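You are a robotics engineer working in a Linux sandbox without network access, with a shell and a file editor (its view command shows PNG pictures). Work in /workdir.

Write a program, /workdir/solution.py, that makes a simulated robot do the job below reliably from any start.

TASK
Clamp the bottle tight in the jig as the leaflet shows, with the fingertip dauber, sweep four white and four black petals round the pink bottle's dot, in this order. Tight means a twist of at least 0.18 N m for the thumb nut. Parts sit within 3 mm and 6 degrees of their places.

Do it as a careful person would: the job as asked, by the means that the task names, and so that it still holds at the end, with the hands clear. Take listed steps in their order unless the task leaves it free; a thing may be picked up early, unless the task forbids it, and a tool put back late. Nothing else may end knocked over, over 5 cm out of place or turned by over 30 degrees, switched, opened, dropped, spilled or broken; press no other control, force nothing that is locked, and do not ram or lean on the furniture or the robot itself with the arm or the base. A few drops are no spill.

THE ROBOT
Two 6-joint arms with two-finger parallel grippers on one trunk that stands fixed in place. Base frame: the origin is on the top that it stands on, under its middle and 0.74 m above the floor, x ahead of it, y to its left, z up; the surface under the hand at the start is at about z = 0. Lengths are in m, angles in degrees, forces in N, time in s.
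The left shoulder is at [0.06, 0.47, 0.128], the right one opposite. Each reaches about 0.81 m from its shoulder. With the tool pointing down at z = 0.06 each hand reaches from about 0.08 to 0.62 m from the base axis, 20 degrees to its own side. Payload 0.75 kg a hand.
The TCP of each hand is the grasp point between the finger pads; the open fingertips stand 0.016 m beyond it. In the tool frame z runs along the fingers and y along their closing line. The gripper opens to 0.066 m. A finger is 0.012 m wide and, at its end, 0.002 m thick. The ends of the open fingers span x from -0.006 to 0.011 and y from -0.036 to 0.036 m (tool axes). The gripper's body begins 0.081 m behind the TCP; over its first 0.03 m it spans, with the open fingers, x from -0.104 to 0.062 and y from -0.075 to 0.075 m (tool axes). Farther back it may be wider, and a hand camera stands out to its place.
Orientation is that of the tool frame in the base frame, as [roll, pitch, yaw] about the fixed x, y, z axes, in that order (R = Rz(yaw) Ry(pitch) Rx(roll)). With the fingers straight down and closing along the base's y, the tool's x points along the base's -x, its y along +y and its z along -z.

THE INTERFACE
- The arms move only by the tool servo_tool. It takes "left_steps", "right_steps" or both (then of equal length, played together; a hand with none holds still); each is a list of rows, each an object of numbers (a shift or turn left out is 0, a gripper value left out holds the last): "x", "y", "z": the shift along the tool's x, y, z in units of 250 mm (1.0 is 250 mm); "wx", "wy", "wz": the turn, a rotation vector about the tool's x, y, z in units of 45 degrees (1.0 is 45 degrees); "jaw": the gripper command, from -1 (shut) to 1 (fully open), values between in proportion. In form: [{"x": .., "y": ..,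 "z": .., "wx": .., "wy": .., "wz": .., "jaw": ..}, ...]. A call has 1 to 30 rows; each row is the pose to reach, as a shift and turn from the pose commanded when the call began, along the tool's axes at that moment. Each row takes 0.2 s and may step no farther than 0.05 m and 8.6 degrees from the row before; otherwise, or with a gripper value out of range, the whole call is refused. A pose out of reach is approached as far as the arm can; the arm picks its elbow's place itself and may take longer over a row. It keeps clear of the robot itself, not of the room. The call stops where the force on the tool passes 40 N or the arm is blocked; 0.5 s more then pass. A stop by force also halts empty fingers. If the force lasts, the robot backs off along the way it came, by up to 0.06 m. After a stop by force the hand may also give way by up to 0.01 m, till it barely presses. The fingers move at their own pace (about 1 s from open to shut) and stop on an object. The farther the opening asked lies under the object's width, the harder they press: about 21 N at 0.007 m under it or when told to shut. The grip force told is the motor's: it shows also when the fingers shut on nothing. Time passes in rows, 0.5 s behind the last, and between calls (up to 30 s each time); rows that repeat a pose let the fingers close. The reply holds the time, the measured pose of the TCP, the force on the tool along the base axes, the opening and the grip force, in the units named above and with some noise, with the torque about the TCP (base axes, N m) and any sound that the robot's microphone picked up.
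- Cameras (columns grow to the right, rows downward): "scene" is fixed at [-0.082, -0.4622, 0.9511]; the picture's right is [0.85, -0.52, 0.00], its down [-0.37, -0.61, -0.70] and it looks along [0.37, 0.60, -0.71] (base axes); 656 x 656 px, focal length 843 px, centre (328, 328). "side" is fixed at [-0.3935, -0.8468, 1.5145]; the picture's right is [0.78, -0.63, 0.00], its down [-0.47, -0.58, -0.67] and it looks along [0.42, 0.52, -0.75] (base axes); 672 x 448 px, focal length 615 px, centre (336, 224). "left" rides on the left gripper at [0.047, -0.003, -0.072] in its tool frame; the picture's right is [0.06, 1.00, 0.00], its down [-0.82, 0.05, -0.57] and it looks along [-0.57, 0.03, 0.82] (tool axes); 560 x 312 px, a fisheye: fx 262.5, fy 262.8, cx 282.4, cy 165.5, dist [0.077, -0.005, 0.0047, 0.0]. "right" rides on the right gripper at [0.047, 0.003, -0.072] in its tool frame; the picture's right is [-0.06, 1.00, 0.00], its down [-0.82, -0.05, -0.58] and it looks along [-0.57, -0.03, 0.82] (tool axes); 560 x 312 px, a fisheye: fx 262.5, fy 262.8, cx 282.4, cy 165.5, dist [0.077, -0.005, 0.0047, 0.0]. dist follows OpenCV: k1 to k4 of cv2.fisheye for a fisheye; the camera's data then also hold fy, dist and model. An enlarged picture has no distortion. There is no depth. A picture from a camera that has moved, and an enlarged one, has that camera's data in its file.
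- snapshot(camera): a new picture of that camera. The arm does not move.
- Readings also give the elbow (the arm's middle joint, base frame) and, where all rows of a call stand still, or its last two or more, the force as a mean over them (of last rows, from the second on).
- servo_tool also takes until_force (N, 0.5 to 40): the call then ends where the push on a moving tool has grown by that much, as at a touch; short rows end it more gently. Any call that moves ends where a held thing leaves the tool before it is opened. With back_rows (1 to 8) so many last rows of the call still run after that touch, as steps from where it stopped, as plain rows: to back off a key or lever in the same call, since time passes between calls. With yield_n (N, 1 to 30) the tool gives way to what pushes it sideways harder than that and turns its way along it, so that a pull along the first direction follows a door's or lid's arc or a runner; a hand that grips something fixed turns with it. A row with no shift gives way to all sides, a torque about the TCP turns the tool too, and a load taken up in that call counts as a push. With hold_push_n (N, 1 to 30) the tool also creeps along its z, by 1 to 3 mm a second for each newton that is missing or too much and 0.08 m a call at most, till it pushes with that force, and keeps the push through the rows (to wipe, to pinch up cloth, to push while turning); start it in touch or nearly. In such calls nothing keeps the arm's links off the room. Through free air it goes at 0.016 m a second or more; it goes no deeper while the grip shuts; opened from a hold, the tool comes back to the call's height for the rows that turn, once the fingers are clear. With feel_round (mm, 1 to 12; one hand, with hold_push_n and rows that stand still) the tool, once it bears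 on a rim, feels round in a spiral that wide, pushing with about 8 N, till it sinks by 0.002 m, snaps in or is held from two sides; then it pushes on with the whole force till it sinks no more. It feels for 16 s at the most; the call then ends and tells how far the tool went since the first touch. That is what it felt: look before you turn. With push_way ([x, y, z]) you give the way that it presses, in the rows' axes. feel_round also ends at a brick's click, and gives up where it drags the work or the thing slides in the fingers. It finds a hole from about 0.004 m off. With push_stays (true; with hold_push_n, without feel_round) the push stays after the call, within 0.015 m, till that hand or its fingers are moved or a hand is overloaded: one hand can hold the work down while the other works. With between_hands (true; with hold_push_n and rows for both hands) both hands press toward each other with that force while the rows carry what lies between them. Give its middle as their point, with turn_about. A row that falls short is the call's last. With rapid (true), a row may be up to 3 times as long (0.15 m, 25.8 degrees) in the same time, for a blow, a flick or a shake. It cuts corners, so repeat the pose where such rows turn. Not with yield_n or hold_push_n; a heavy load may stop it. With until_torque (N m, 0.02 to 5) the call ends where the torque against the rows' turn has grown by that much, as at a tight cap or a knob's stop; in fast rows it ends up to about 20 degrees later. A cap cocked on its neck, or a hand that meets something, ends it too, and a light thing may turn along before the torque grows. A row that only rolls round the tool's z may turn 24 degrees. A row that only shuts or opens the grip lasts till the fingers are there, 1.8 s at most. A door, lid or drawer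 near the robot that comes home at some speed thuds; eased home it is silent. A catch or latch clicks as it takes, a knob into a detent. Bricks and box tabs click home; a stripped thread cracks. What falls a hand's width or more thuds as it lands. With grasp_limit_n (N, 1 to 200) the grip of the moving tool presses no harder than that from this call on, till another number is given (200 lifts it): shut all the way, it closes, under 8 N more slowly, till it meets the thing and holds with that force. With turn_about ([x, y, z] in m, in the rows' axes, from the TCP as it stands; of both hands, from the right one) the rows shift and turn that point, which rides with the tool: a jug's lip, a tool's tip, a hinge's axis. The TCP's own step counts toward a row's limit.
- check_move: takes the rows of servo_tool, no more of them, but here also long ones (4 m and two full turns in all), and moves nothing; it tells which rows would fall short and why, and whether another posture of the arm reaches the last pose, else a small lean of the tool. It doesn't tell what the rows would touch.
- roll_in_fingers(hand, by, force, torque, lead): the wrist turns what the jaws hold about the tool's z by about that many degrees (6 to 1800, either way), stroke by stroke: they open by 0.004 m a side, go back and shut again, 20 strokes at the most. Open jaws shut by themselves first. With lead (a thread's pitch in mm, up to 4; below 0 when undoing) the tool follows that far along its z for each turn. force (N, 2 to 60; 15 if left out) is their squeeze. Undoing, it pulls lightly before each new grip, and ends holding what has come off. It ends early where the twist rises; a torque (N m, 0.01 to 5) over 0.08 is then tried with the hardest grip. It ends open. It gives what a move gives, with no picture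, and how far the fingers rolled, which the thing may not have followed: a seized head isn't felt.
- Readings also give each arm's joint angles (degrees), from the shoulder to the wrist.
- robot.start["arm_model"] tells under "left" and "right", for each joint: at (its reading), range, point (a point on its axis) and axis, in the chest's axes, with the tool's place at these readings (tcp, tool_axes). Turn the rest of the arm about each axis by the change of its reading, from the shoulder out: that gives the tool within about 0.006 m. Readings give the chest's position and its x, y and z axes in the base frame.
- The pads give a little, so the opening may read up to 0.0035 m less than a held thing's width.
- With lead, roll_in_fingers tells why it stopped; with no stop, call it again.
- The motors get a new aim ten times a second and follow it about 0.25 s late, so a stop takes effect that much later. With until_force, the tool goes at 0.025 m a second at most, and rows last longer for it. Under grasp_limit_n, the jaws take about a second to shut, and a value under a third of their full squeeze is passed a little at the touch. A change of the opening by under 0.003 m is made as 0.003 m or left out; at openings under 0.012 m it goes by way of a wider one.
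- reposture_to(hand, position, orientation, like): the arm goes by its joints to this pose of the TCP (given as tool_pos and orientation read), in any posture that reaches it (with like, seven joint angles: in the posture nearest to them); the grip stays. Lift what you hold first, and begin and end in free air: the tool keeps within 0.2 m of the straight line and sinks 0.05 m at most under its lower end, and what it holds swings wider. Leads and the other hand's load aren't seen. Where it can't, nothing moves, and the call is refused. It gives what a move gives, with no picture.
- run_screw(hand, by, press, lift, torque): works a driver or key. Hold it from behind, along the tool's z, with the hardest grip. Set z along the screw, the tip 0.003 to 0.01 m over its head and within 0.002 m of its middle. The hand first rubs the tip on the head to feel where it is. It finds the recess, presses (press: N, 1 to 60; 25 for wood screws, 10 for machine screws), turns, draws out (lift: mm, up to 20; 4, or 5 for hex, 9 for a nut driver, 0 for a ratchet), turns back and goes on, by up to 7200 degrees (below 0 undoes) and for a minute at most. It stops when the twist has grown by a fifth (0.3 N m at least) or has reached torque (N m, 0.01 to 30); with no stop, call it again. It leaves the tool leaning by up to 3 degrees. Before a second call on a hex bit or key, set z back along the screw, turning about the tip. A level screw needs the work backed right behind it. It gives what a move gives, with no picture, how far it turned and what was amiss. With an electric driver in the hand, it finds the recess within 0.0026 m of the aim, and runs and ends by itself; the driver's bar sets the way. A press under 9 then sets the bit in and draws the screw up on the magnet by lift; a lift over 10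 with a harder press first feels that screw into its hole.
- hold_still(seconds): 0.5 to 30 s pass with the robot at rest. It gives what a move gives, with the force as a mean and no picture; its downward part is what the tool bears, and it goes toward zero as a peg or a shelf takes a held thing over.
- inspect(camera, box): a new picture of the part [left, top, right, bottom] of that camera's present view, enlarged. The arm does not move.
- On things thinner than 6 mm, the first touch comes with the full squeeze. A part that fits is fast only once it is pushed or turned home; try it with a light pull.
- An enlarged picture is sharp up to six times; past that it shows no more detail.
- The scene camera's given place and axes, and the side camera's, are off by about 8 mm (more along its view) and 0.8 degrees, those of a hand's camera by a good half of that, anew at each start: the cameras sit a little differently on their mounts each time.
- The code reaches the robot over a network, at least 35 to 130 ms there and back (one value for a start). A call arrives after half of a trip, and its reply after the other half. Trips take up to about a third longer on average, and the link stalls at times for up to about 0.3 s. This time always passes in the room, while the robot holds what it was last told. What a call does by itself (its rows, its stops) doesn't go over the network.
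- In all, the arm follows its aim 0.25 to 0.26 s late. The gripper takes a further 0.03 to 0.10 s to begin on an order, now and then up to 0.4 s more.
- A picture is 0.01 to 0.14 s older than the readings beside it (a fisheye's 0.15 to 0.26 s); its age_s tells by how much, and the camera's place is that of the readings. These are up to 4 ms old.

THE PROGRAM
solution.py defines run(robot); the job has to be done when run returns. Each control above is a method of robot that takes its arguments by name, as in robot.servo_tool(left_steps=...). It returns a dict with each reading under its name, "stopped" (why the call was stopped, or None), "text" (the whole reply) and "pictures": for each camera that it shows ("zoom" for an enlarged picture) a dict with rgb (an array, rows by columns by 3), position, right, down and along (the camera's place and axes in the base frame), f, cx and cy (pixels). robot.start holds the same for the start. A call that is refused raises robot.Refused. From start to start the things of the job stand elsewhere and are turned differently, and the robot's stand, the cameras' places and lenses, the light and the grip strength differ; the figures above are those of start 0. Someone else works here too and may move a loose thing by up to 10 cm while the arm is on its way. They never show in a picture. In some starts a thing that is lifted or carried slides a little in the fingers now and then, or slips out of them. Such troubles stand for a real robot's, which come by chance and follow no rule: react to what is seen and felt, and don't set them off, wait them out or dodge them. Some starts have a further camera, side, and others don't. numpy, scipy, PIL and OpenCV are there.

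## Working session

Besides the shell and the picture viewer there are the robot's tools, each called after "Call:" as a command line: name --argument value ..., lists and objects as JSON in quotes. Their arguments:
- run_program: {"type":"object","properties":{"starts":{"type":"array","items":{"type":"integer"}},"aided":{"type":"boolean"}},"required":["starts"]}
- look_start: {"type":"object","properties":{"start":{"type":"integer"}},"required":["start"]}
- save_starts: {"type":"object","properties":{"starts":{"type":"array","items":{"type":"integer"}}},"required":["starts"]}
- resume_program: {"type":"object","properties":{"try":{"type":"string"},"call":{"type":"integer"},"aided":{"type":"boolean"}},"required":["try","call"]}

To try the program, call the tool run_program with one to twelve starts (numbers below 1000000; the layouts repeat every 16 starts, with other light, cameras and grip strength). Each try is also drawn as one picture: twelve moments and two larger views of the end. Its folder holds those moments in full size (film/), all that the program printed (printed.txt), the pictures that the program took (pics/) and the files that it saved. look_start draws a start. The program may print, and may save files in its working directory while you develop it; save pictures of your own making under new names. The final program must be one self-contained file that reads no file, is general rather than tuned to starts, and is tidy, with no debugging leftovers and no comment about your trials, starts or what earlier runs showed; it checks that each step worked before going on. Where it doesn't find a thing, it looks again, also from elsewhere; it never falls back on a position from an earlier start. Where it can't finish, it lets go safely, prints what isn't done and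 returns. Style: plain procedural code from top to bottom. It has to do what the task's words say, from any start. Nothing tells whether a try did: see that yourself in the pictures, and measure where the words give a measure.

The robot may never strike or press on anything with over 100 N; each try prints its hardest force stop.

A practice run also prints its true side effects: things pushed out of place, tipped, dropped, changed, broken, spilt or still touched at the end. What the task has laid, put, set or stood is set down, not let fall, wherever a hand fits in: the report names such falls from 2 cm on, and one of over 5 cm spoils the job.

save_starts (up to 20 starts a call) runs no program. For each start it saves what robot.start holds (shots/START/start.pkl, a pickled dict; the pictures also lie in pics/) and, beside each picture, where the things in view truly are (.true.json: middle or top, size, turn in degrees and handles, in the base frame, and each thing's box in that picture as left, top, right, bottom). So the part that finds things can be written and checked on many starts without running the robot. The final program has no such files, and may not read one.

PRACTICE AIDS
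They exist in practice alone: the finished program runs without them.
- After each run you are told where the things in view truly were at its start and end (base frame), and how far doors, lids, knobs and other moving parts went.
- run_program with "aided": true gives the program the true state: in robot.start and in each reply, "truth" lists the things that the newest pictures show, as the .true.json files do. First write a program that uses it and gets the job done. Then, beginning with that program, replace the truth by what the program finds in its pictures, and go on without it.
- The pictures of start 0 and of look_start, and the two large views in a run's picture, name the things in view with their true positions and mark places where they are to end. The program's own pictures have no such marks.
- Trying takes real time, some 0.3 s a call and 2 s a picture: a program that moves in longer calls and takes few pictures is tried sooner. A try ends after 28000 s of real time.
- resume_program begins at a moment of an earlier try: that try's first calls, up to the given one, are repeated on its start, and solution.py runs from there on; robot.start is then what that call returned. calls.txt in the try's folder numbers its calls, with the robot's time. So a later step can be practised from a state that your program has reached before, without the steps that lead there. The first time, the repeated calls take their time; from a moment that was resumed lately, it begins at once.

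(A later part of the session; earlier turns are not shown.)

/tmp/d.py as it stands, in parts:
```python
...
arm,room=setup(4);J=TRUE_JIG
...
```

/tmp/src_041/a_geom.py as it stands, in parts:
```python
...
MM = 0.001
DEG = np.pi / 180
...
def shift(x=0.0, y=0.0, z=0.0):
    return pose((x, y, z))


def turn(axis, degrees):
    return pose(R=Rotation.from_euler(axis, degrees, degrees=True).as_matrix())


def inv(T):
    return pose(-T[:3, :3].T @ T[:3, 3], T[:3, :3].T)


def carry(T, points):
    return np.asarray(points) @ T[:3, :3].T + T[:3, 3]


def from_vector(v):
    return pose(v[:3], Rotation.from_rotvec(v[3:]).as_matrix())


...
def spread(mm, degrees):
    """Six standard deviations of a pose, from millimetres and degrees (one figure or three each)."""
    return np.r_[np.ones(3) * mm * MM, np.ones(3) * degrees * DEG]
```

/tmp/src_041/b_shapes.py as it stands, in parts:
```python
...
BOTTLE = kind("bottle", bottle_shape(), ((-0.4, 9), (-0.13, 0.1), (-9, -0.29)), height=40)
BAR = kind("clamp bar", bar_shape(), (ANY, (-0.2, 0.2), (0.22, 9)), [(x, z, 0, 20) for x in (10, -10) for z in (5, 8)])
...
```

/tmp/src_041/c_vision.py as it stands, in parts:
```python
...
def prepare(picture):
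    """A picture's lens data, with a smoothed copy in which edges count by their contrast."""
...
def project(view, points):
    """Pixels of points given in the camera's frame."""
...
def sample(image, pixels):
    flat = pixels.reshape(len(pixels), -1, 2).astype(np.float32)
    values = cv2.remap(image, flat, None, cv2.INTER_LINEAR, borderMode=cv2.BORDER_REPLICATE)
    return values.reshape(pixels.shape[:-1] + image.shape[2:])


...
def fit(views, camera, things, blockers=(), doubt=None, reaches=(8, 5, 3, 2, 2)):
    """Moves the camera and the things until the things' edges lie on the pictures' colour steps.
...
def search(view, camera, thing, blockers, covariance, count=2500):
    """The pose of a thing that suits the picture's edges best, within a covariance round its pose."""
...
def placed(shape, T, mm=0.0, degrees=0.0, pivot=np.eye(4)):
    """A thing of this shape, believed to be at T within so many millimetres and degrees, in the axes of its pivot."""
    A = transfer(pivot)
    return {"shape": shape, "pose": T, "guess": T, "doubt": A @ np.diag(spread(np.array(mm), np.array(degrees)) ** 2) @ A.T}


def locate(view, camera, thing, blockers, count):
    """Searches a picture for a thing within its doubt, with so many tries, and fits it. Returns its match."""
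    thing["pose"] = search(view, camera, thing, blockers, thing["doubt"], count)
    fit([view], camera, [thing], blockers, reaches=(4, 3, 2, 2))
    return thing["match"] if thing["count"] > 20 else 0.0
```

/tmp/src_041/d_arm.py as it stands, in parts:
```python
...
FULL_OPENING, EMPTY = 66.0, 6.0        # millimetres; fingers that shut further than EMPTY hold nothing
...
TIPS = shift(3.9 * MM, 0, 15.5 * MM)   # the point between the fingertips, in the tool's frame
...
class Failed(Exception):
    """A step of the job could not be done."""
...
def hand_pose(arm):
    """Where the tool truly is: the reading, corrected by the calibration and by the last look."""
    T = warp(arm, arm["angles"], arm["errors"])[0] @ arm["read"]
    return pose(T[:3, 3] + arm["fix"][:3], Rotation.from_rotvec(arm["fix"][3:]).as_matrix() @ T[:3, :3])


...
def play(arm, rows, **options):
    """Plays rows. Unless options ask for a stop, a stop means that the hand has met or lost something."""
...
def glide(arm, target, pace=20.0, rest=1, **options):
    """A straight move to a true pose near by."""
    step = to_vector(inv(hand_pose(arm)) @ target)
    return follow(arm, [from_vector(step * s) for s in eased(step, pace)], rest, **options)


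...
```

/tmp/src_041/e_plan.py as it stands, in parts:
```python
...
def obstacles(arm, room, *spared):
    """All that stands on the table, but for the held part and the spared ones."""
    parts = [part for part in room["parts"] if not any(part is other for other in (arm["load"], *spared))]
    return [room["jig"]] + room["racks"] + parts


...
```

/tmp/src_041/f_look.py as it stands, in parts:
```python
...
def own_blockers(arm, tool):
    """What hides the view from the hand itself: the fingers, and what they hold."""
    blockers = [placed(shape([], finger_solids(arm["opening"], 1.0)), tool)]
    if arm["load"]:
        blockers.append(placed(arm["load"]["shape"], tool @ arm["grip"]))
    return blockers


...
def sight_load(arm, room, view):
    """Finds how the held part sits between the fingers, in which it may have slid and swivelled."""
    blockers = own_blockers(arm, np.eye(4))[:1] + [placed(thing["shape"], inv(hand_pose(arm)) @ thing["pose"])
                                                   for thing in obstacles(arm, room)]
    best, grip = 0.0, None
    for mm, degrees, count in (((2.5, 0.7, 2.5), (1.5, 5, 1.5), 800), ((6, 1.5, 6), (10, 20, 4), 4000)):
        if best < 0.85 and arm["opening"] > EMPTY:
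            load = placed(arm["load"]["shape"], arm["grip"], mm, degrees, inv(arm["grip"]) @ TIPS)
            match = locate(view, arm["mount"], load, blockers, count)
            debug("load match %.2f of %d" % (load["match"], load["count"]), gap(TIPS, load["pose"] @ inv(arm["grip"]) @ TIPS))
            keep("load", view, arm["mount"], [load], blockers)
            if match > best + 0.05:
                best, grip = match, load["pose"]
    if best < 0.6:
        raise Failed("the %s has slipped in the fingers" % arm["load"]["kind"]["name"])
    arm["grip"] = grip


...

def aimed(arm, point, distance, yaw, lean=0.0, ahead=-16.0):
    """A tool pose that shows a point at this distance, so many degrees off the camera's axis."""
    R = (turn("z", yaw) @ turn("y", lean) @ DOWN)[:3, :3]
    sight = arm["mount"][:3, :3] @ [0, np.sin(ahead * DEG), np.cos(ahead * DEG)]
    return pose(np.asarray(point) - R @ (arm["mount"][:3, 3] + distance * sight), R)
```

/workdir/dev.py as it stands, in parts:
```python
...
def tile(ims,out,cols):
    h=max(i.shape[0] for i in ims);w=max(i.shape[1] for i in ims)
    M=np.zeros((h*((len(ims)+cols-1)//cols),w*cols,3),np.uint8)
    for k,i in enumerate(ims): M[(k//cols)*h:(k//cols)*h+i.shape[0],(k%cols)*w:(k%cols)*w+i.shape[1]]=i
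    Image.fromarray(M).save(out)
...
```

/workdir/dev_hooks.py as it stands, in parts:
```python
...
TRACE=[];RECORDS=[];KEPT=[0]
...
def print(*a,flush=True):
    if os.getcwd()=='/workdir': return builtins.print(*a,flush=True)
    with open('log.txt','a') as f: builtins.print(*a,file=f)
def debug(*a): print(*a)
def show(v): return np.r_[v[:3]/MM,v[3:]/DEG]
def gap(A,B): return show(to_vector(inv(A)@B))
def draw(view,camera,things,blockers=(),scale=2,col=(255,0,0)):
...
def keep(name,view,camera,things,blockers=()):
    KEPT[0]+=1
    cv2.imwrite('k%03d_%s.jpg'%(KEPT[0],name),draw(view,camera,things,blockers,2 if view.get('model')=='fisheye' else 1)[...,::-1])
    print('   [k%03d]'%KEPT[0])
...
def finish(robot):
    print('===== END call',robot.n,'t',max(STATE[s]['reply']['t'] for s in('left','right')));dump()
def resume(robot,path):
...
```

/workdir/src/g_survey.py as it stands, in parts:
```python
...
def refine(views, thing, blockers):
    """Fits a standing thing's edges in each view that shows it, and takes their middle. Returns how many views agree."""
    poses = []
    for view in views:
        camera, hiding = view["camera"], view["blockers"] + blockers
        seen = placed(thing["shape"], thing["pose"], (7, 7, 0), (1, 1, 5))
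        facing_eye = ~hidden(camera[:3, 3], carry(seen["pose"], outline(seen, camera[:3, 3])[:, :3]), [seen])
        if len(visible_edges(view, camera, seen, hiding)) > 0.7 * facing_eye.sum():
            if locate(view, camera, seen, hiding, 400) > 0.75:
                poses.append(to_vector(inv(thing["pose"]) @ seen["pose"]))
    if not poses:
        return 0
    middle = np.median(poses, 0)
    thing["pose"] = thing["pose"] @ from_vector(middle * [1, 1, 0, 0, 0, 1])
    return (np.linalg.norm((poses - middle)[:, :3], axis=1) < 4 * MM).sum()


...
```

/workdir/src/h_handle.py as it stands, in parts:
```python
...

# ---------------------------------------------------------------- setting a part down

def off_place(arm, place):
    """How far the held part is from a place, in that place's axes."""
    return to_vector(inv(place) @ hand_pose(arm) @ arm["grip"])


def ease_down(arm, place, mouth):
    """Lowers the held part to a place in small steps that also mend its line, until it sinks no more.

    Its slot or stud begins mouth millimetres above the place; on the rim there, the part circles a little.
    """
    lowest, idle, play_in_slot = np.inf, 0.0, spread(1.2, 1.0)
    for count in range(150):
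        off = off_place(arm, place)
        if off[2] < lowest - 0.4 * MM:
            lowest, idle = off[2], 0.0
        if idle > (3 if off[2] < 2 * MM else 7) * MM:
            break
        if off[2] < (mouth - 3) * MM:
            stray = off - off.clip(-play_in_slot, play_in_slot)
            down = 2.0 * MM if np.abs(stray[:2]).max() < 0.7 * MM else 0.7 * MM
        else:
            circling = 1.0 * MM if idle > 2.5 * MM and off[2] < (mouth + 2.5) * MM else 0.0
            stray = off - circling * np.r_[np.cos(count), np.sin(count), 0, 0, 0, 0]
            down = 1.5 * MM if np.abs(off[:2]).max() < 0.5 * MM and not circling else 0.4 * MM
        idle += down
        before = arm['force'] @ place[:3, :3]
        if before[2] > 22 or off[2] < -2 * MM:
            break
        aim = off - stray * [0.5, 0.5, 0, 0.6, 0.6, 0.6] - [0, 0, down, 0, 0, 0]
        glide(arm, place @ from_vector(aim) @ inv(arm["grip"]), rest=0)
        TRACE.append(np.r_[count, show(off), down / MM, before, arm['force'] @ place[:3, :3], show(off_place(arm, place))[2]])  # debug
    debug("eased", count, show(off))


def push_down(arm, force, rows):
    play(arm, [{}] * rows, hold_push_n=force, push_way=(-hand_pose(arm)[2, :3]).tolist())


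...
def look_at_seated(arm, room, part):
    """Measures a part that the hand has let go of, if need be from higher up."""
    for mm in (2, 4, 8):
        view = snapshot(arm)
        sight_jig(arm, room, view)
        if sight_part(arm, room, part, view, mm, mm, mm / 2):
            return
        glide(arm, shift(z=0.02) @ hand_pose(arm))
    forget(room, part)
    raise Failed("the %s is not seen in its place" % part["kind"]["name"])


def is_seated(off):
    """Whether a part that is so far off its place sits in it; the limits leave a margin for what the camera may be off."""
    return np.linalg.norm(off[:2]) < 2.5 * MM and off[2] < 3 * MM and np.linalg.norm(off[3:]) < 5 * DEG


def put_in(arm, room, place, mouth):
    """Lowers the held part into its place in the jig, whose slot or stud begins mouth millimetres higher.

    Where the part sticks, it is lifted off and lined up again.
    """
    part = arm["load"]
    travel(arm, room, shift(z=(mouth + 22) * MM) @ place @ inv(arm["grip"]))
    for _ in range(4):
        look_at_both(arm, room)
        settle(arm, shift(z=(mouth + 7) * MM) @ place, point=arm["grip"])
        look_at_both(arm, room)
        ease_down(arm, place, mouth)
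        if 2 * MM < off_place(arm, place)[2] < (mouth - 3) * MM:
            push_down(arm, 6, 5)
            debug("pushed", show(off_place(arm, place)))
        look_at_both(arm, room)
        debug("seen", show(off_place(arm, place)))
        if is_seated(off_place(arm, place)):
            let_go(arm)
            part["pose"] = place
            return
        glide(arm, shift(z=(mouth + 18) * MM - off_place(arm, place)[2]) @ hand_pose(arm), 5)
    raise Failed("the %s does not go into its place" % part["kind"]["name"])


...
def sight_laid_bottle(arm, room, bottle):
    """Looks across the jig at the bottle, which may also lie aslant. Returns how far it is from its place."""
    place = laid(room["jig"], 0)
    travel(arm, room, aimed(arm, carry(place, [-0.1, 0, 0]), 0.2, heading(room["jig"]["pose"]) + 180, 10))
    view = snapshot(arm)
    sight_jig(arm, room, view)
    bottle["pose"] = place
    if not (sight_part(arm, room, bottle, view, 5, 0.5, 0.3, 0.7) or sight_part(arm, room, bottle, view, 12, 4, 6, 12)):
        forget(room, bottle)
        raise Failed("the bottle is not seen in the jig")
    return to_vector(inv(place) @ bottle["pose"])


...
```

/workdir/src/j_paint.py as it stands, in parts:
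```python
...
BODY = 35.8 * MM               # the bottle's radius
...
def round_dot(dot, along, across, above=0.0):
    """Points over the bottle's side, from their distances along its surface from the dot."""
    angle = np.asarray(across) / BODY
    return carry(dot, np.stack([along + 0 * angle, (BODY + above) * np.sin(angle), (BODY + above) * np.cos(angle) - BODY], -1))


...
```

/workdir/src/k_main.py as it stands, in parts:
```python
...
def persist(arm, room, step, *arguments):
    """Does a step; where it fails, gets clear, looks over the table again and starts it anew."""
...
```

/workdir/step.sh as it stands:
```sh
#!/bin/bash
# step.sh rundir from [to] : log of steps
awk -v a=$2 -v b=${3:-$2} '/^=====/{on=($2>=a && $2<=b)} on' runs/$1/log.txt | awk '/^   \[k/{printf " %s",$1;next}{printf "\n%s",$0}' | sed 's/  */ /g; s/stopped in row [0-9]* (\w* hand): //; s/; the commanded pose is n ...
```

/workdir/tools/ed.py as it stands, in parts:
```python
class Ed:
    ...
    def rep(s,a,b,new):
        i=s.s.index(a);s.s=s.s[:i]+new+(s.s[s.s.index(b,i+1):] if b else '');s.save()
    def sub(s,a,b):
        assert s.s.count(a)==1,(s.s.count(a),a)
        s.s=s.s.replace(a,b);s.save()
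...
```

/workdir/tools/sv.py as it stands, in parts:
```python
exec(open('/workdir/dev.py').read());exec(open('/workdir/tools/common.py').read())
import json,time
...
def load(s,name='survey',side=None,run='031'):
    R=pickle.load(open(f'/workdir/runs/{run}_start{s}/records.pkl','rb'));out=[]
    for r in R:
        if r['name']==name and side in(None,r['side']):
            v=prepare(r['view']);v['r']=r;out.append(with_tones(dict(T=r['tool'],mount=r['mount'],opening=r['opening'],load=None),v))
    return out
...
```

View /tmp/m.png

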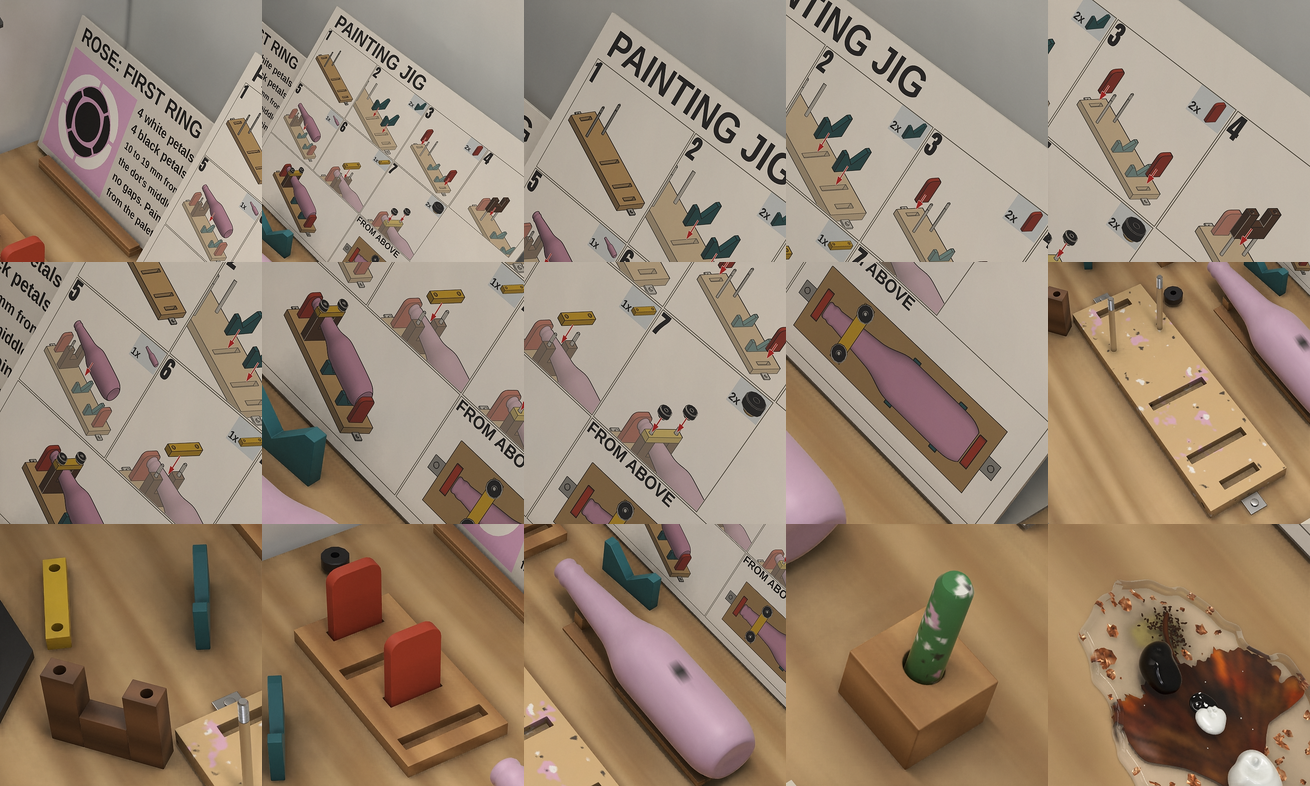

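View /workdir/runs/001_start0/pics/001_zoom.png

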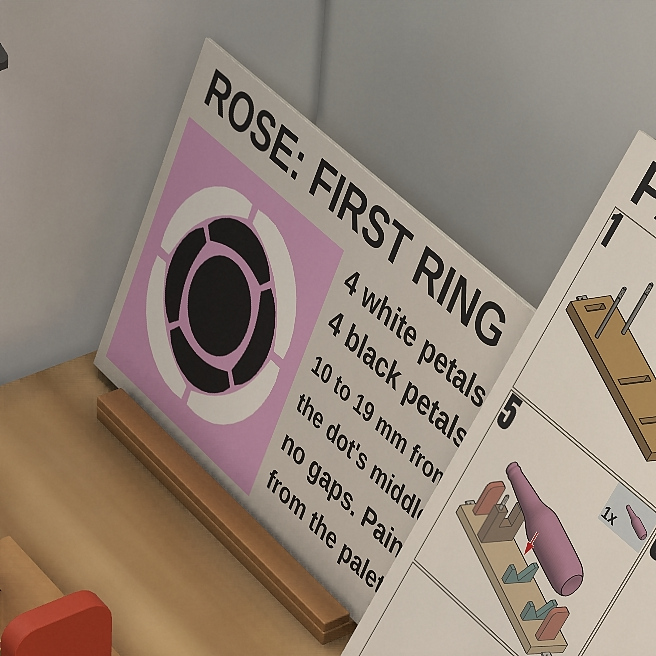

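```bash
cd /workdir; cat dev.py; cat > /tmp/pet.py <<'E'
exec(open('/workdir/dev.py').read())
import re,glob
def tones(v):
    im=cv2.GaussianBlur(np.log(v["rgb"].astype(np.float32) + 20), (0, 0), 0.7)
    return im@np.float32([[1/3,1,0],[1/3,-1,1],[1/3,0,-1]])
for s in (0,1,2,4,5,7,9,10,12,13,14):
    R=[r for r in pickle.load(open('runs/042_start%d/records.pkl'%s,'rb')) if r['name']=='w']
    L=[l.split()[3:7] for l in open('runs/042_start%d/log.txt'%s) if 'paint_petal' in l]
    out=[]
    for k,(p,rad,a,b) in enumerate(L):
        if 2*k+1>=len(R): break
        rad,a,b=float(rad),float(a),float(b);dot=R[2*k]['dot']
        def val(r,rad,ang):
            pts=round_dot(dot,rad*MM*np.cos(ang*DEG),rad*MM*np.sin(ang*DEG))[None]
            return sample(tones(r['view']),project(r['view'],carry(inv(r['tool']@r['mount']),pts)))[0]
        ang=np.linspace(a,b,13)
        ch=val(R[2*k+1],rad,ang)-val(R[2*k],rad,ang)
        far=np.arange(0,360,15.)
        base=np.median(val(R[2*k+1],32,far)-val(R[2*k],32,far),0)
        opp=val(R[2*k+1],rad,ang[3:-3]+180)-val(R[2*k],rad,ang[3:-3]+180)
        c=0 if p=='black' else 1
        out.append('%s%+.2f/%+.2f(%+.2f)'%(p[0],(ch-base)[:,c].min(),np.percentile((ch-base)[:,c],25),(opp-base)[:,c].min()))
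    print(s,' '.join(out))
E
python3 /tmp/pet.py
```

```text
import glob
for f in sorted(glob.glob('/workdir/src/[a-y]_*.py')): exec(compile(open(f).read(),f,'exec'))
exec(open('/workdir/dev_hooks.py').read())
from PIL import Image
def readpose(r,h): return pose(r[h+'_tool_pos'],Rotation.from_euler('xyz',r[h+'_orientation'],degrees=True).as_matrix())
def tile(ims,out,cols):
    h=max(i.shape[0] for i in ims);w=max(i.shape[1] for i in ims)
    M=np.zeros((h*((len(ims)+cols-1)//cols),w*cols,3),np.uint8)
    for k,i in enumerate(ims): M[(k//cols)*h:(k//cols)*h+i.shape[0],(k%cols)*w:(k%cols)*w+i.shape[1]]=i
    Image.fromarray(M).save(out)
class Fake:
    def __init__(s,n): s.start=pickle.load(open(f'/workdir/shots/{n}/start.pkl','rb'))
    def snapshot(s,camera): return s.start
0 w-0.16/-0.14(-0.00) w-0.15/-0.13(-0.01) w-0.14/-0.12(-0.00) w-0.14/-0.11(-0.03) b-0.22/-0.18(+0.02) b-0.42/-0.38(-0.05) b-0.38/-0.29(-0.01) b-0.47/-0.45(+0.03)
1 w-0.13/-0.13(+0.00) w-0.12/-0.10(-0.00) w-0.14/-0.13(-0.01) w-0.14/-0.11(-0.01) b-0.29/-0.02(+0.01) b-0.06/-0.03(+0.01) b-0.16/-0.05(+0.00) b-0.38/-0.37(-0.02) b-0.28/-0.24(-0.02) b-0.52/-0.42(-0.06)
2 w-0.16/-0.15(-0.00) w-0.13/-0.12(-0.01) w-0.14/-0.12(-0.01) w-0.13/-0.12(-0.01) b-0.27/-0.24(+0.00) b-0.35/-0.30(-0.02) b-0.39/-0.34(-0.01) b-0.45/-0.40(+0.00)
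4 w-0.15/-0.14(-0.00) w-0.14/-0.13(-0.00) w-0.14/-0.13(+0.01) w-0.15/-0.11(-0.00) b-0.23/-0.20(+0.01) b-0.35/-0.32(-0.01) b-0.33/-0.30(-0.01) b-0.44/-0.38(-0.01)
5 w-0.14/-0.13(-0.01) w-0.13/-0.12(-0.00) w-0.14/-0.13(-0.01) w-0.13/-0.09(-0.00) b-0.25/-0.21(+0.02) b-0.48/-0.39(+0.05) b-0.44/-0.42(-0.01) b-0.43/-0.41(-0.02)
7 w-0.13/-0.13(+0.00) w-0.13/-0.12(-0.01) w-0.14/-0.12(-0.00) w-0.12/-0.07(-0.00) b-0.34/-0.30(+0.01) b-0.39/-0.34(-0.02) b-0.37/-0.33(-0.01) b-0.40/-0.36(-0.04)
9 w-0.13/-0.13(-0.00) w-0.13/-0.12(+0.00) w-0.13/-0.12(+0.00) w-0.11/-0.08(-0.00) b-0.32/-0.30(+0.01) b-0.39/-0.34(-0.02) b-0.30/-0.28(-0.02) b-0.42/-0.36(-0.01)
10 w-0.13/-0.13(-0.01) w-0.13/-0.11(-0.00) w-0.14/-0.11(-0.03) w-0.12/-0.08(-0.01) b-0.39/+0.05(-0.00) b-0.33/-0.01(+0.04) b-0.03/-0.01(+0.03) b-0.04/-0.01(+0.02) b-0.04/-0.01(+0.01) b-0.06/+0.00(+0.02)
12 w-0.16/-0.15(-0.00) w-0.13/-0.13(-0.01) w-0.14/-0.13(+0.00) w-0.14/-0.11(-0.01) b-0.20/-0.15(-0.03) b-0.44/-0.38(-0.01) b-0.32/-0.30(-0.03) b-0.47/-0.39(+0.01)
13 w-0.14/-0.14(-0.00) w-0.14/-0.11(-0.00) w-0.14/-0.12(-0.01) w-0.14/-0.09(-0.00) b-0.38/-0.09(+0.01) b-0.41/-0.37(+0.01) b-0.34/-0.28(-0.02) b-0.41/-0.36(+0.01)
14 w-0.17/-0.16(-0.00) w-0.14/-0.12(-0.00) w-0.14/-0.12(-0.03) w-0.13/-0.09(+0.01) b-0.08/-0.07(+0.01) b-0.40/-0.39(-0.00) b-0.39/-0.34(-0.03) b-0.43/-0.39(+0.00)
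```

```bash
cd /workdir; for d in runs/04[12]_start*; do echo -n "$d "; grep -h "^DOT" $d/log.txt | head -1 | tr '\n' ' '; grep -h "dot by" $d/log.txt | head -1| tr '\n' ' '; grep -h -A1 "^bottle off" $d/log.txt | grep TRUTH | tail -1; echo; done | grep -v "^$"; python3 -c "
import json;print([t for t in json.load(open('shots/0/pics/000_scene.true.json')) if 'pink' in str(t)])" 2>&1 | cut -c1-900; ls shots | tr '\n' ' '
```

```text
runs/041_start0 DOT [  0.5  -54.17 108.3    0.63   0.63  90.  ] dot by [ 0.83 -0.5 ] darkness 0.35797772    TRUTH [([0.275, 0.11, 0.073], 0.0, 89)]
runs/041_start1    TRUTH [([0.275, 0.11, 0.073], 0.0, 89)]
runs/041_start10 
runs/041_start11 DOT [  0.67 -55.29 108.29   0.84   0.84  90.  ] dot by [-0.29 -0.67] darkness 0.3415923    TRUTH [([0.275, 0.11, 0.073], 0.0, 90)]
runs/041_start2    TRUTH [([0.275, 0.108, 0.073], 0.0, 89)]
runs/041_start3 
runs/041_start4    TRUTH [([0.275, 0.108, 0.073], 0.0, 89)]
runs/041_start5 DOT [  1.   -54.84 108.29   1.26   1.26  89.99] dot by [ 0.16 -1.  ] darkness 0.35005945    TRUTH [([0.275, 0.11, 0.073], 0.0, 89)]
runs/041_start6 DOT [  0.88 -54.16 108.29   1.1    1.1   90.  ] dot by [ 0.84 -0.88] darkness 0.32880768    TRUTH [([0.275, 0.11, 0.073], 0.0, 89)]
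runs/041_start7 DOT [  1.44 -55.59 108.27   1.82   1.82  89.99] dot by [-0.59 -1.45] darkness 0.31945077    TRUTH [([0.275, 0.11, 0.073], 0.0, 89)]
runs/041_start8 DOT [  1.32 -58.09 108.28   1.66   1.66  89.99] dot by [-3.09 -1.32] darkness 0.34189674    TRUTH [([0.275, 0.109, 0.073], 0.0, 89)]
runs/041_start9 
runs/042_start0 DOT [  0.33 -55.91 108.3    0.41   0.41  90.  ] dot by [-0.91 -0.33] darkness 0.35707963    TRUTH [([0.275, 0.109, 0.073], 0.0, 89)]
runs/042_start1 DOT [  1.2  -55.9  108.28   1.51   1.51  89.99] dot by [-0.9 -1.2] darkness 0.32635835    TRUTH [([0.275, 0.109, 0.073], 0.0, 89)]
runs/042_start10 DOT [  1.71 -60.18 108.26   2.15   2.15  89.98] dot by [-5.18 -1.71] darkness 0.33060923    TRUTH [([0.275, 0.108, 0.073], 0.0, 89)]
runs/042_start12 DOT [  0.6  -55.43 108.29   0.76   0.76  90.  ] dot by [-0.43 -0.6 ] darkness 0.3311727    TRUTH [([0.275, 0.109, 0.073], 0.0, 89)]
runs/042_start13 DOT [  0.83 -56.08 108.29   1.05   1.05  90.  ] dot by [-1.08 -0.83] darkness 0.33843264    TRUTH [([0.276, 0.108, 0.073], 0.0, 89)]
runs/042_start14 DOT [  1.5  -55.23 108.27   1.89   1.89  89.99] dot by [-0.23 -1.5 ] darkness 0.34943172    TRUTH [([0.275, 0.109, 0.073], 0.0, 89)]
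runs/042_start2 DOT [  0.77 -57.22 108.29   0.96   0.96  90.  ] dot by [-2.22 -0.77] darkness 0.32844713    TRUTH [([0.275, 0.108, 0.073], 0.0, 89)]
runs/042_start3 DOT [  4.25 -52.21 108.05   5.35   5.35  89.88] dot by [ 2.79 -4.26] darkness 0.37557358    TRUTH [([0.275, 0.108, 0.08], 0.0, 85)]
runs/042_start4 DOT [  0.83 -54.08 108.29   1.04   1.04  90.  ] dot by [ 0.92 -0.83] darkness 0.35807422    TRUTH [([0.275, 0.11, 0.073], 0.0, 89)]
runs/042_start5 DOT [  0.78 -55.18 108.29   0.98   0.98  90.  ] dot by [-0.18 -0.78] darkness 0.34621754    TRUTH [([0.275, 0.11, 0.073], 0.0, 89)]
runs/042_start7 DOT [  1.26 -55.28 108.28   1.59   1.59  89.99] dot by [-0.28 -1.26] darkness 0.31523302    TRUTH [([0.275, 0.109, 0.073], 0.0, 89)]
runs/042_start9 DOT [  0.76 -54.16 108.29   0.96   0.96  90.  ] dot by [ 0.84 -0.76] darkness 0.33157325    TRUTH [([0.275, 0.111, 0.073], 0.0, 89)]
[]
0 1 10 11 12 13 14 15 2 3 4 5 6 7 8 9 
```

```bash
cd /workdir; for s in 042_start10 041_start8 042_start2; do echo "## $s"; grep -v "^   \[k\|^  r \|   down\|^way\|leads\|paints\|load match" runs/$s/log.txt | grep -B3 -A22 "^DOT" | cut -c1-110; done | head -90
```

```text
## 042_start10
closed 14.7
jig match 0.88 of 88 [-0.38 -0.07 -0.63 -0.14 -0.18 -0.22]
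dot by [-5.18 -1.71] darkness 0.33060923
DOT [  1.71 -60.18 108.26   2.15   2.15  89.98]
jig match 0.00 of 0 [ 0.  0. -0.  0.  0. -0.]
dip [2.4  0.17 1.23]
jig match 0.88 of 90 [-0.19 -0.17 -0.21  0.01 -0.06 -0.08]
tip 0.072897576 -0.22666255
jig match 0.83 of 78 [-0.03 -0.09  0.04 -0.01 -0.01 -0.12]
petal change 0.24903637 -0.13195728
===== 24 paint_petal white 16.3 185 85 attempt 0 call 1269 t 1525.0
jig match 1.00 of 4 [ 0.64 -0.05  0.22  0.11  0.11 -0.16]
dip [1.92 1.61 1.1 ]
jig match 0.92 of 90 [-0.01  0.18 -0.24 -0.13 -0.03 -0.07]
tip 0.07059051 -0.21903256
jig match 0.92 of 76 [-0.39 -0.14 -0.75 -0.07 -0.13 -0.15]
petal change 0.111287996 -0.12052435
===== 25 paint_petal white 16.3 5 -95 attempt 0 call 1317 t 1579.5
jig match 1.00 of 2 [ 0.49 -0.13  0.28  0.14  0.08 -0.12]
dip [2.43 0.5  1.11]
jig match 0.89 of 91 [-0.06  0.15 -0.28 -0.16 -0.06 -0.16]
tip 0.06899655 -0.22407962
jig match 0.86 of 77 [-0.13 -0.03 -0.26 -0.06 -0.02 -0.15]
petal change 0.10785433 -0.11115755
===== 26 paint_petal white 16.3 175 275 attempt 0 call 1366 t 1634.4
jig match 0.50 of 2 [ 0.15 -0.04  0.08  0.04  0.02 -0.04]
## 041_start8
closed 14.399999999999999
jig match 0.89 of 90 [-0.2   0.08 -0.46 -0.11 -0.16 -0.01]
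dot by [-3.09 -1.32] darkness 0.34189674
DOT [  1.32 -58.09 108.28   1.66   1.66  89.99]
jig match 1.00 of 4 [ 0.2   0.05  0.01 -0.    0.03 -0.06]
dip [1.32 1.08 0.69]
jig match 0.88 of 84 [-0.1   0.11 -0.36 -0.11 -0.07 -0.07]
tip 0.02861607 -0.20572405
dot by [ 0.09 -0.16] darkness 0.33500102
jig match 0.84 of 73 [-0.21 -0.11 -0.42 -0.02 -0.01 -0.14]
petal change 0.24752736 -0.1298334
===== 23 paint_petal white 16.3 185 85 attempt 0 call 997 t 1380.3
jig match 1.00 of 4 [ 0.04 -0.01  0.02  0.01  0.01 -0.02]
dip [1.09 1.16 0.59]
jig match 0.88 of 85 [-0.09  0.08 -0.32 -0.11 -0.09 -0.11]
tip 0.025889311 -0.21008608
dot by [-0.27 -0.77] darkness 0.38761002
jig match 0.82 of 73 [-0.28 -0.15 -0.52 -0.05 -0.11 -0.17]
petal change 0.21801694 -0.103314005
===== 24 paint_petal white 16.3 5 -95 attempt 0 call 1045 t 1438.0
jig match 1.00 of 3 [ 0.01 -0.    0.01  0.    0.   -0.  ]
dip [1.12 2.38 0.8 ]
jig match 0.85 of 88 [-0.05  0.07 -0.19 -0.08 -0.12  0.01]
tip 0.037375197 -0.21188407
dot by [ 4.67 -0.79] darkness 0.41328624
jig match 0.81 of 72 [-0.08  0.1  -0.32 -0.08 -0.05 -0.05]
## 042_start2
closed 14.6
jig match 0.95 of 76 [ 0.16  0.49 -0.15 -0.27 -0.02 -0.11]
dot by [-2.22 -0.77] darkness 0.32844713
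DOT [  0.77 -57.22 108.29   0.96   0.96  90.  ]
jig match 0.00 of 0 [ 0. -0. -0. -0.  0. -0.]
dip [1.73 0.34 2.67]
jig match 0.91 of 77 [-0.13  0.28 -0.48 -0.2  -0.08 -0.07]
tip 0.0635636 -0.19230667
jig match 0.87 of 63 [-0.06  0.23 -0.33 -0.16 -0.02 -0.1 ]
petal change 0.23270309 -0.15224715
===== 22 paint_petal white 16.3 185 85 attempt 0 call 1041 t 1237.4
jig match 0.00 of 0 [-0.  0.  0. -0. -0.  0.]
dip [2.15 1.82 2.51]
jig match 0.94 of 78 [ 0.02  0.35 -0.29 -0.2   0.   -0.08]
tip 0.076703615 -0.19168656
jig match 0.89 of 66 [-0.07  0.31 -0.42 -0.17 -0.02 -0.05]
petal change 0.10075058 -0.12529165
===== 23 paint_petal white 16.3 5 -95 attempt 0 call 1091 t 1291.0
jig match 0.00 of 0 [-0.  0. -0. -0.  0.  0.]
dip [2.23 2.53 2.38]
jig match 0.87 of 78 [-0.03  0.25 -0.26 -0.19 -0.08 -0.08]
tip 0.065208726 -0.19051029
jig match 0.89 of 63 [-0.13  0.1  -0.33 -0.12 -0.06 -0.1 ]
petal change 0.08208073 -0.12076497
===== 24 paint_petal white 16.3 175 275 attempt 0 call 1143 t 1345.3
jig match 0.00 of 0 [-0. -0. -0. -0.  0.  0.]
```

```bash
cd /workdir; for s in 042_start0 042_start1 042_start2 042_start4 042_start5 042_start7 042_start9 042_start10 042_start12 042_start13 042_start14 041_start8; do echo -n "$s "; grep -h "^DOT" runs/$s/log.txt | head -1 | cut -c1-22 | tr '\n' ' '; python3 - <<E
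import re,numpy as np
h=[float(m) for m in re.findall(r'^  r \S+ a \S+ h (\S+)',open('runs/$s/log.txt').read(),re.M)]
r=[float(m) for m in re.findall(r'^  r (\S+) a',open('runs/$s/log.txt').read(),re.M)]
print('h mean %.1f sd %.1f'%(np.mean(h),np.std(h)),'r range %.1f %.1f'%(min(r),max(r)))
E
done; python3 - <<'E'
exec(open('/workdir/dev.py').read())
r=[r for r in pickle.load(open('runs/042_start10/records.pkl','rb')) if r['name']=='w'][0]
print((inv(r['dot'])@r['tool']@r['mount'])[:3,3]/MM,(inv(r['dot'])@r['tool']@r['grip'])[:3,3]/MM)
r2=[r for r in pickle.load(open('runs/042_start0/records.pkl','rb')) if r['name']=='w'][0]
ims=[]
for q in (r,r2):
    v=dict(q['view']);v['image']=prepare(v)['image'];ims.append(draw(v,q['tool']@q['mount'],[placed(BOTTLE['shape'],q['dot']@shift(.055,0,-BODY)@turn('z',180))],[],2))
tile(ims,'/tmp/m.png',1)
E
```

```text
042_start0 DOT [  0.33 -55.91 108 h mean -0.4 sd 0.3 r range 10.7 19.1
042_start1 DOT [  1.2  -55.9  108 h mean -0.6 sd 0.5 r range 12.3 18.4
042_start2 DOT [  0.77 -57.22 108 h mean -0.1 sd 0.6 r range 11.9 18.7
042_start4 DOT [  0.83 -54.08 108 h mean -0.6 sd 0.5 r range 12.4 17.8
042_start5 DOT [  0.78 -55.18 108 h mean -0.7 sd 0.4 r range 11.9 19.6
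042_start7 DOT [  1.26 -55.28 108 h mean 1.1 sd 1.3 r range 12.2 17.9
042_start9 DOT [  0.76 -54.16 108 h mean 0.0 sd 0.6 r range 12.2 18.1
042_start10 DOT [  1.71 -60.18 108 h mean -0.4 sd 0.7 r range 12.6 18.4
042_start12 DOT [  0.6  -55.43 108 h mean -0.5 sd 0.5 r range 11.5 17.6
042_start13 DOT [  0.83 -56.08 108 h mean -0.4 sd 0.4 r range 12.0 18.6
042_start14 DOT [  1.5  -55.23 108 h mean -0.7 sd 0.5 r range 12.1 19.2
041_start8 DOT [  1.32 -58.09 108 h mean -0.7 sd 0.5 r range 12.0 21.0
[-121.1    20.91  155.38] [-54.13 -17.85  55.46]
```

View /tmp/m.png

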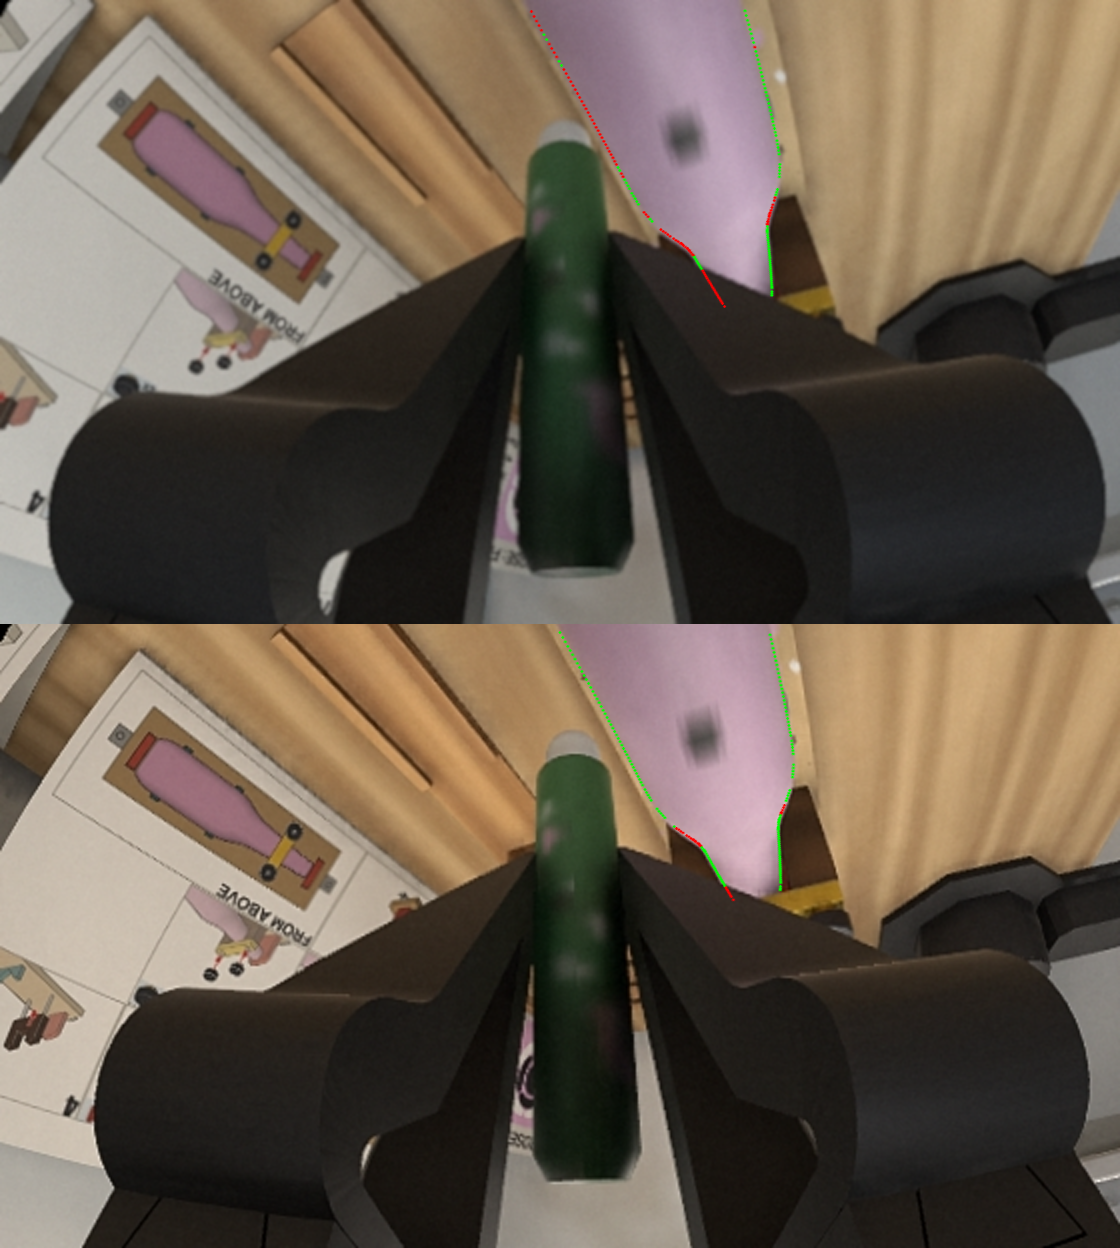

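```bash
cd /workdir; cat > /tmp/rr.py <<'E'
import re,numpy as np,glob,sys,collections
D=collections.defaultdict(list)
for f in glob.glob('runs/%s_start*/log.txt'%sys.argv[1]):
    if f.endswith('042_start3/log.txt'): continue
    for blk in open(f).read().split('=====')[1:]:
        m=re.match(r' \d+ paint_petal (\w+) (\S+) (\S+) (\S+)',blk)
        if not m: continue
        ra=np.array(re.findall(r'^  r (\S+) a (\S+) h (\S+)',blk,re.M),float)
        if len(ra): D[m.groups()].append(ra)
for k,L in D.items():
    r0,a,b=map(float,k[1:]);A=np.concatenate(L);s=(A[:,1]-a)/(b-a)
    print(k,'n %.0f'%np.mean([len(x) for x in L]),' '.join('%+.1f±%.1f'%((A[m,0]-r0).mean(),A[m,0].std()) for m in [(s>=x)&(s<x+.15) for x in np.arange(-.1,1.1,.15)] if m.sum()>1),' min %.1f max %.1f'%(A[:,0].min(),A[:,0].max()),'first %.0f last %.0f'%(np.mean([x[0,1] for x in L]),np.mean([x[-1,1] for x in L])))
E
python3 /tmp/rr.py 042; ./step.sh 042_start0 20 20 | grep -v "match\|way\|paints" | tail -42
```

```text
('white', '16.3', '-5', '95') n 14 +0.4±0.4 +0.2±0.5 +0.2±0.7 +0.1±0.5 -0.2±0.4 +0.3±0.5 +0.8±0.4 +0.9±0.2  min 15.3 max 18.6 first -2 last 96
('white', '16.3', '185', '85') n 14 -0.6±0.4 -0.2±0.3 -0.0±0.3 +0.3±0.8 -0.3±0.6 +0.9±1.1 +0.5±0.5 +0.4±0.3  min 14.6 max 19.6 first 183 last 84
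('white', '16.3', '5', '-95') n 14 +0.9±0.6 +0.8±0.4 +0.2±0.5 +0.1±0.3 -0.0±0.5 +0.6±0.7 +0.2±0.4 +0.0±0.3  min 15.5 max 18.4 first 0 last -96
('white', '16.3', '175', '275') n 13 -1.2±0.6 -0.7±1.0 +0.2±1.2 +0.6±0.7 -0.4±0.5 +0.0±0.5 +0.7±0.5 +0.5±0.5  min 14.0 max 19.2 first 181 last 275
('black', '13.2', '-50', '50') n 12 +2.7±0.7 +0.6±0.5 +0.3±0.4 +0.5±0.6 +0.3±0.6 +0.1±0.4 +0.8±0.7 +0.4±0.9  min 12.1 max 16.4 first -43 last 53
('black', '13.2', '130', '230') n 14 -0.3±0.4 -0.2±0.4 -0.1±0.4 +0.5±0.6 +0.7±0.7 +0.1±0.5 +1.0±0.9 +0.0±0.7  min 11.9 max 17.0 first 130 last 233
('black', '13.2', '140', '40') n 11 -0.7±0.7 -0.4±0.7 -0.3±0.2 +0.1±0.5 +0.2±0.5 +0.5±0.4 +0.6±0.6  min 10.7 max 14.5 first 128 last 38
('black', '13.2', '220', '320') n 11 +0.0±0.5 -0.3±0.6 +0.3±0.5 +0.4±0.5 +0.2±0.4 +0.3±0.4 +0.1±0.4  min 11.5 max 14.9 first 233 last 322

===== 20 go_home attempt 0 call 873 t 1140.1
```

```bash
cd /workdir; cp -r src /tmp/src_042; cat > /tmp/e.py <<'E'
import sys;sys.path.insert(0,'/workdir/tools')
from ed import Ed
c=Ed('c_vision.py')
c.rep('def locate(','', '''def locate(view, camera, guesses, blockers):
    """Searches a picture for a thing within ever wider doubts, until it is plainly found.

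    Each guess is the thing with one such doubt. Returns the one whose fit explains the most edges.
    """
    best, most = guesses[0], 0
    for thing in guesses:
        wide = np.trace(thing["doubt"][3:, 3:]) > (9 * DEG) ** 2 or np.trace(thing["doubt"][:3, :3]) > (15 * MM) ** 2
        thing["pose"] = search(view, camera, thing, blockers, thing["doubt"], 4000 if wide else 1000)
        fit([view], camera, [thing], blockers, reaches=(4, 3, 2, 2))
        if thing["count"] <= 20:
            thing["match"] = 0.0
        elif 2 * thing["hits"] - thing["count"] > 1.1 * most:
            best, most = thing, 2 * thing["hits"] - thing["count"]
        debug("      located %.2f of %d" % (thing["match"], thing["count"]))
        if best["match"] > 0.87:
            break
    return best
''')
f=Ed('f_look.py')
f.rep('    best, grip = 0.0, None','def aimed','''    load = locate(view, arm["mount"], [placed(arm["load"]["shape"], arm["grip"], mm, degrees, inv(arm["grip"]) @ TIPS)
                                       for mm, degrees in (((2.5, 0.7, 2.5), (1.5, 5, 1.5)), ((6, 1.5, 6), (10, 20, 4)))], blockers)
    debug("load match %.2f of %d" % (load["match"], load["count"]), gap(TIPS, load["pose"] @ inv(arm["grip"]) @ TIPS))
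    keep("load", view, arm["mount"], [load], blockers)
    if load["match"] < 0.6 or arm["opening"] < EMPTY:
        raise Failed("the %s has slipped in the fingers" % arm["load"]["kind"]["name"])
    arm["grip"] = load["pose"]


def sight_part(arm, room, part, view, mm=6.0, degrees=5.0, tilt=0.7, rise=3.0, askew=False):
    """Finds a part near where it was last seen: standing upright or, with askew, perhaps not. Returns whether it is there."""
    tool = hand_pose(arm)
    blockers = own_blockers(arm, tool) + obstacles(arm, room, part)
    guesses = [placed(part["shape"], part["pose"], (mm, mm, rise), (tilt, tilt, degrees)), placed(part["shape"], part["pose"], 8, 7)]
    seen = locate(view, tool @ arm["mount"], guesses[:1 + askew], blockers)
    debug(part["kind"]["name"], "match %.2f of %d" % (seen["match"], seen["count"]), gap(part["pose"], seen["pose"]))
    keep("part", view, tool @ arm["mount"], [seen], blockers)
    if seen["match"] > 0.65:
        part["pose"] = seen["pose"]
    return seen["match"] > 0.65


''')
g=Ed('g_survey.py')
g.sub('locate(view, camera, seen, hiding, 400) > 0.75','locate(view, camera, [seen], hiding)["match"] > 0.75')
h=Ed('h_handle.py')
h.rep('def ease_down','def push_down','''def ease_down(arm, place, mouth):
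    """Lowers the held part toward a place in small steps that also mend its line, until it bears on something.

    From mouth millimetres above the place on, its slot or stud guides it and leaves it some play.
    """
    play_in_slot, last = spread(1.2, 1.0), np.inf
    for count in range(160):
        off = off_place(arm, place)
        if arm["force"][2] > (BEARING if off[2] > last - 0.4 * MM else BEARING + 5) and count or off[2] < -2.5 * MM:
            break
        if off[2] < (mouth - 3) * MM:
            stray = off - off.clip(-play_in_slot, play_in_slot)
            down = 2.0 * MM if np.abs(stray[:2]).max() < 0.7 * MM else 0.7 * MM
        else:
            stray = off
            down = 1.5 * MM if np.abs(off[:2]).max() < 0.5 * MM else 0.4 * MM
        before = arm['force'] @ place[:3, :3]  # debug
        aim, last = off - stray * [0.5, 0.5, 0, 0.6, 0.6, 0.6] - [0, 0, down, 0, 0, 0], off[2]
        glide(arm, place @ from_vector(aim) @ inv(arm["grip"]), rest=0)
        TRACE.append(np.r_[count, show(off), down / MM, before, arm['force'] @ place[:3, :3], show(off_place(arm, place))[2]])  # debug
    debug("eased", count, show(off), arm["force"])


''')
h.sub('''def push_down(arm, force, rows):
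    play(arm, [{}] * rows, hold_push_n=force, push_way=(-hand_pose(arm)[2, :3]).tolist())''','''def push_down(arm, force, rows, **options):
    play(arm, [{}] * rows, hold_push_n=force, push_way=(-hand_pose(arm)[2, :3]).tolist(), **options)''')
h.sub('''# ---------------------------------------------------------------- setting a part down
''','''# ---------------------------------------------------------------- setting a part down

BEARING = 8.0      # the upward force that shows a part to bear on something; the joints' friction reads as half of it

''')
h.sub("off[2] < 3 * MM and np.linalg.norm(off[3:]) < 5 * DEG","off[2] < 4.5 * MM and np.linalg.norm(off[3:]) < 5 * DEG")
h.sub('''        if 2 * MM < off_place(arm, place)[2] < (mouth - 3) * MM:
            push_down(arm, 6, 5)
            debug("pushed", show(off_place(arm, place)))
''','''        if off_place(arm, place)[2] > 3 * MM:
            push_down(arm, 3, 5, feel_round=3)
            debug("felt", show(off_place(arm, place)), arm["force"], arm["reply"]["stopped"], arm["reply"]["t"], arm["reply"]["text"][:400])
            ease_down(arm, place, mouth)
''')
h.sub("sight_part(arm, room, part, view, mm, mm, mm / 2):","sight_part(arm, room, part, view, mm, mm, mm / 2, askew=True):")
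h.sub('''    if not (sight_part(arm, room, bottle, view, 5, 0.5, 0.3, 0.7) or sight_part(arm, room, bottle, view, 12, 4, 6, 12)):''','''    if not sight_part(arm, room, bottle, view, 5, 0.5, 0.3, 0.7, askew=True):''')
E
python3 /tmp/e.py; cat > /tmp/x1.py <<'E'
def run(robot):
    robot,left,right,room=resume(robot,'/workdir/runs/042_start10/state_13.pkl')
    persist(left, room, fit_part, BAR, (0, 90, 92), 31)
    finish(robot)
E
./build.sh tools/common.py /tmp/x1.py; grep -n "=====" runs/042_start4/log.txt | sed -n 11,14p;  grep -n "=====" runs/042_start7/log.txt | sed -n 11,14p
```

```text
183:===== 11 fit_part neck rest (0, 90, 18.0) 105 attempt 0 call 302 t 448.1
261:===== 12 fit_bottle attempt 0 call 552 t 672.1
302:===== 13 fit_part clamp bar (0, 90, 92) 31 attempt 0 call 597 t 742.1
349:===== 14 fit_part thumb nut (-36, 90, 113) 10 attempt 0 call 694 t 839.7
198:===== 11 fit_part neck rest (0, 90, 18.0) 105 attempt 0 call 317 t 457.4
261:===== 12 fit_bottle attempt 0 call 520 t 640.0
311:===== 13 fit_part clamp bar (0, 90, 92) 31 attempt 0 call 582 t 750.7
345:===== 14 fit_part thumb nut (-36, 90, 113) 10 attempt 0 call 637 t 812.9
```

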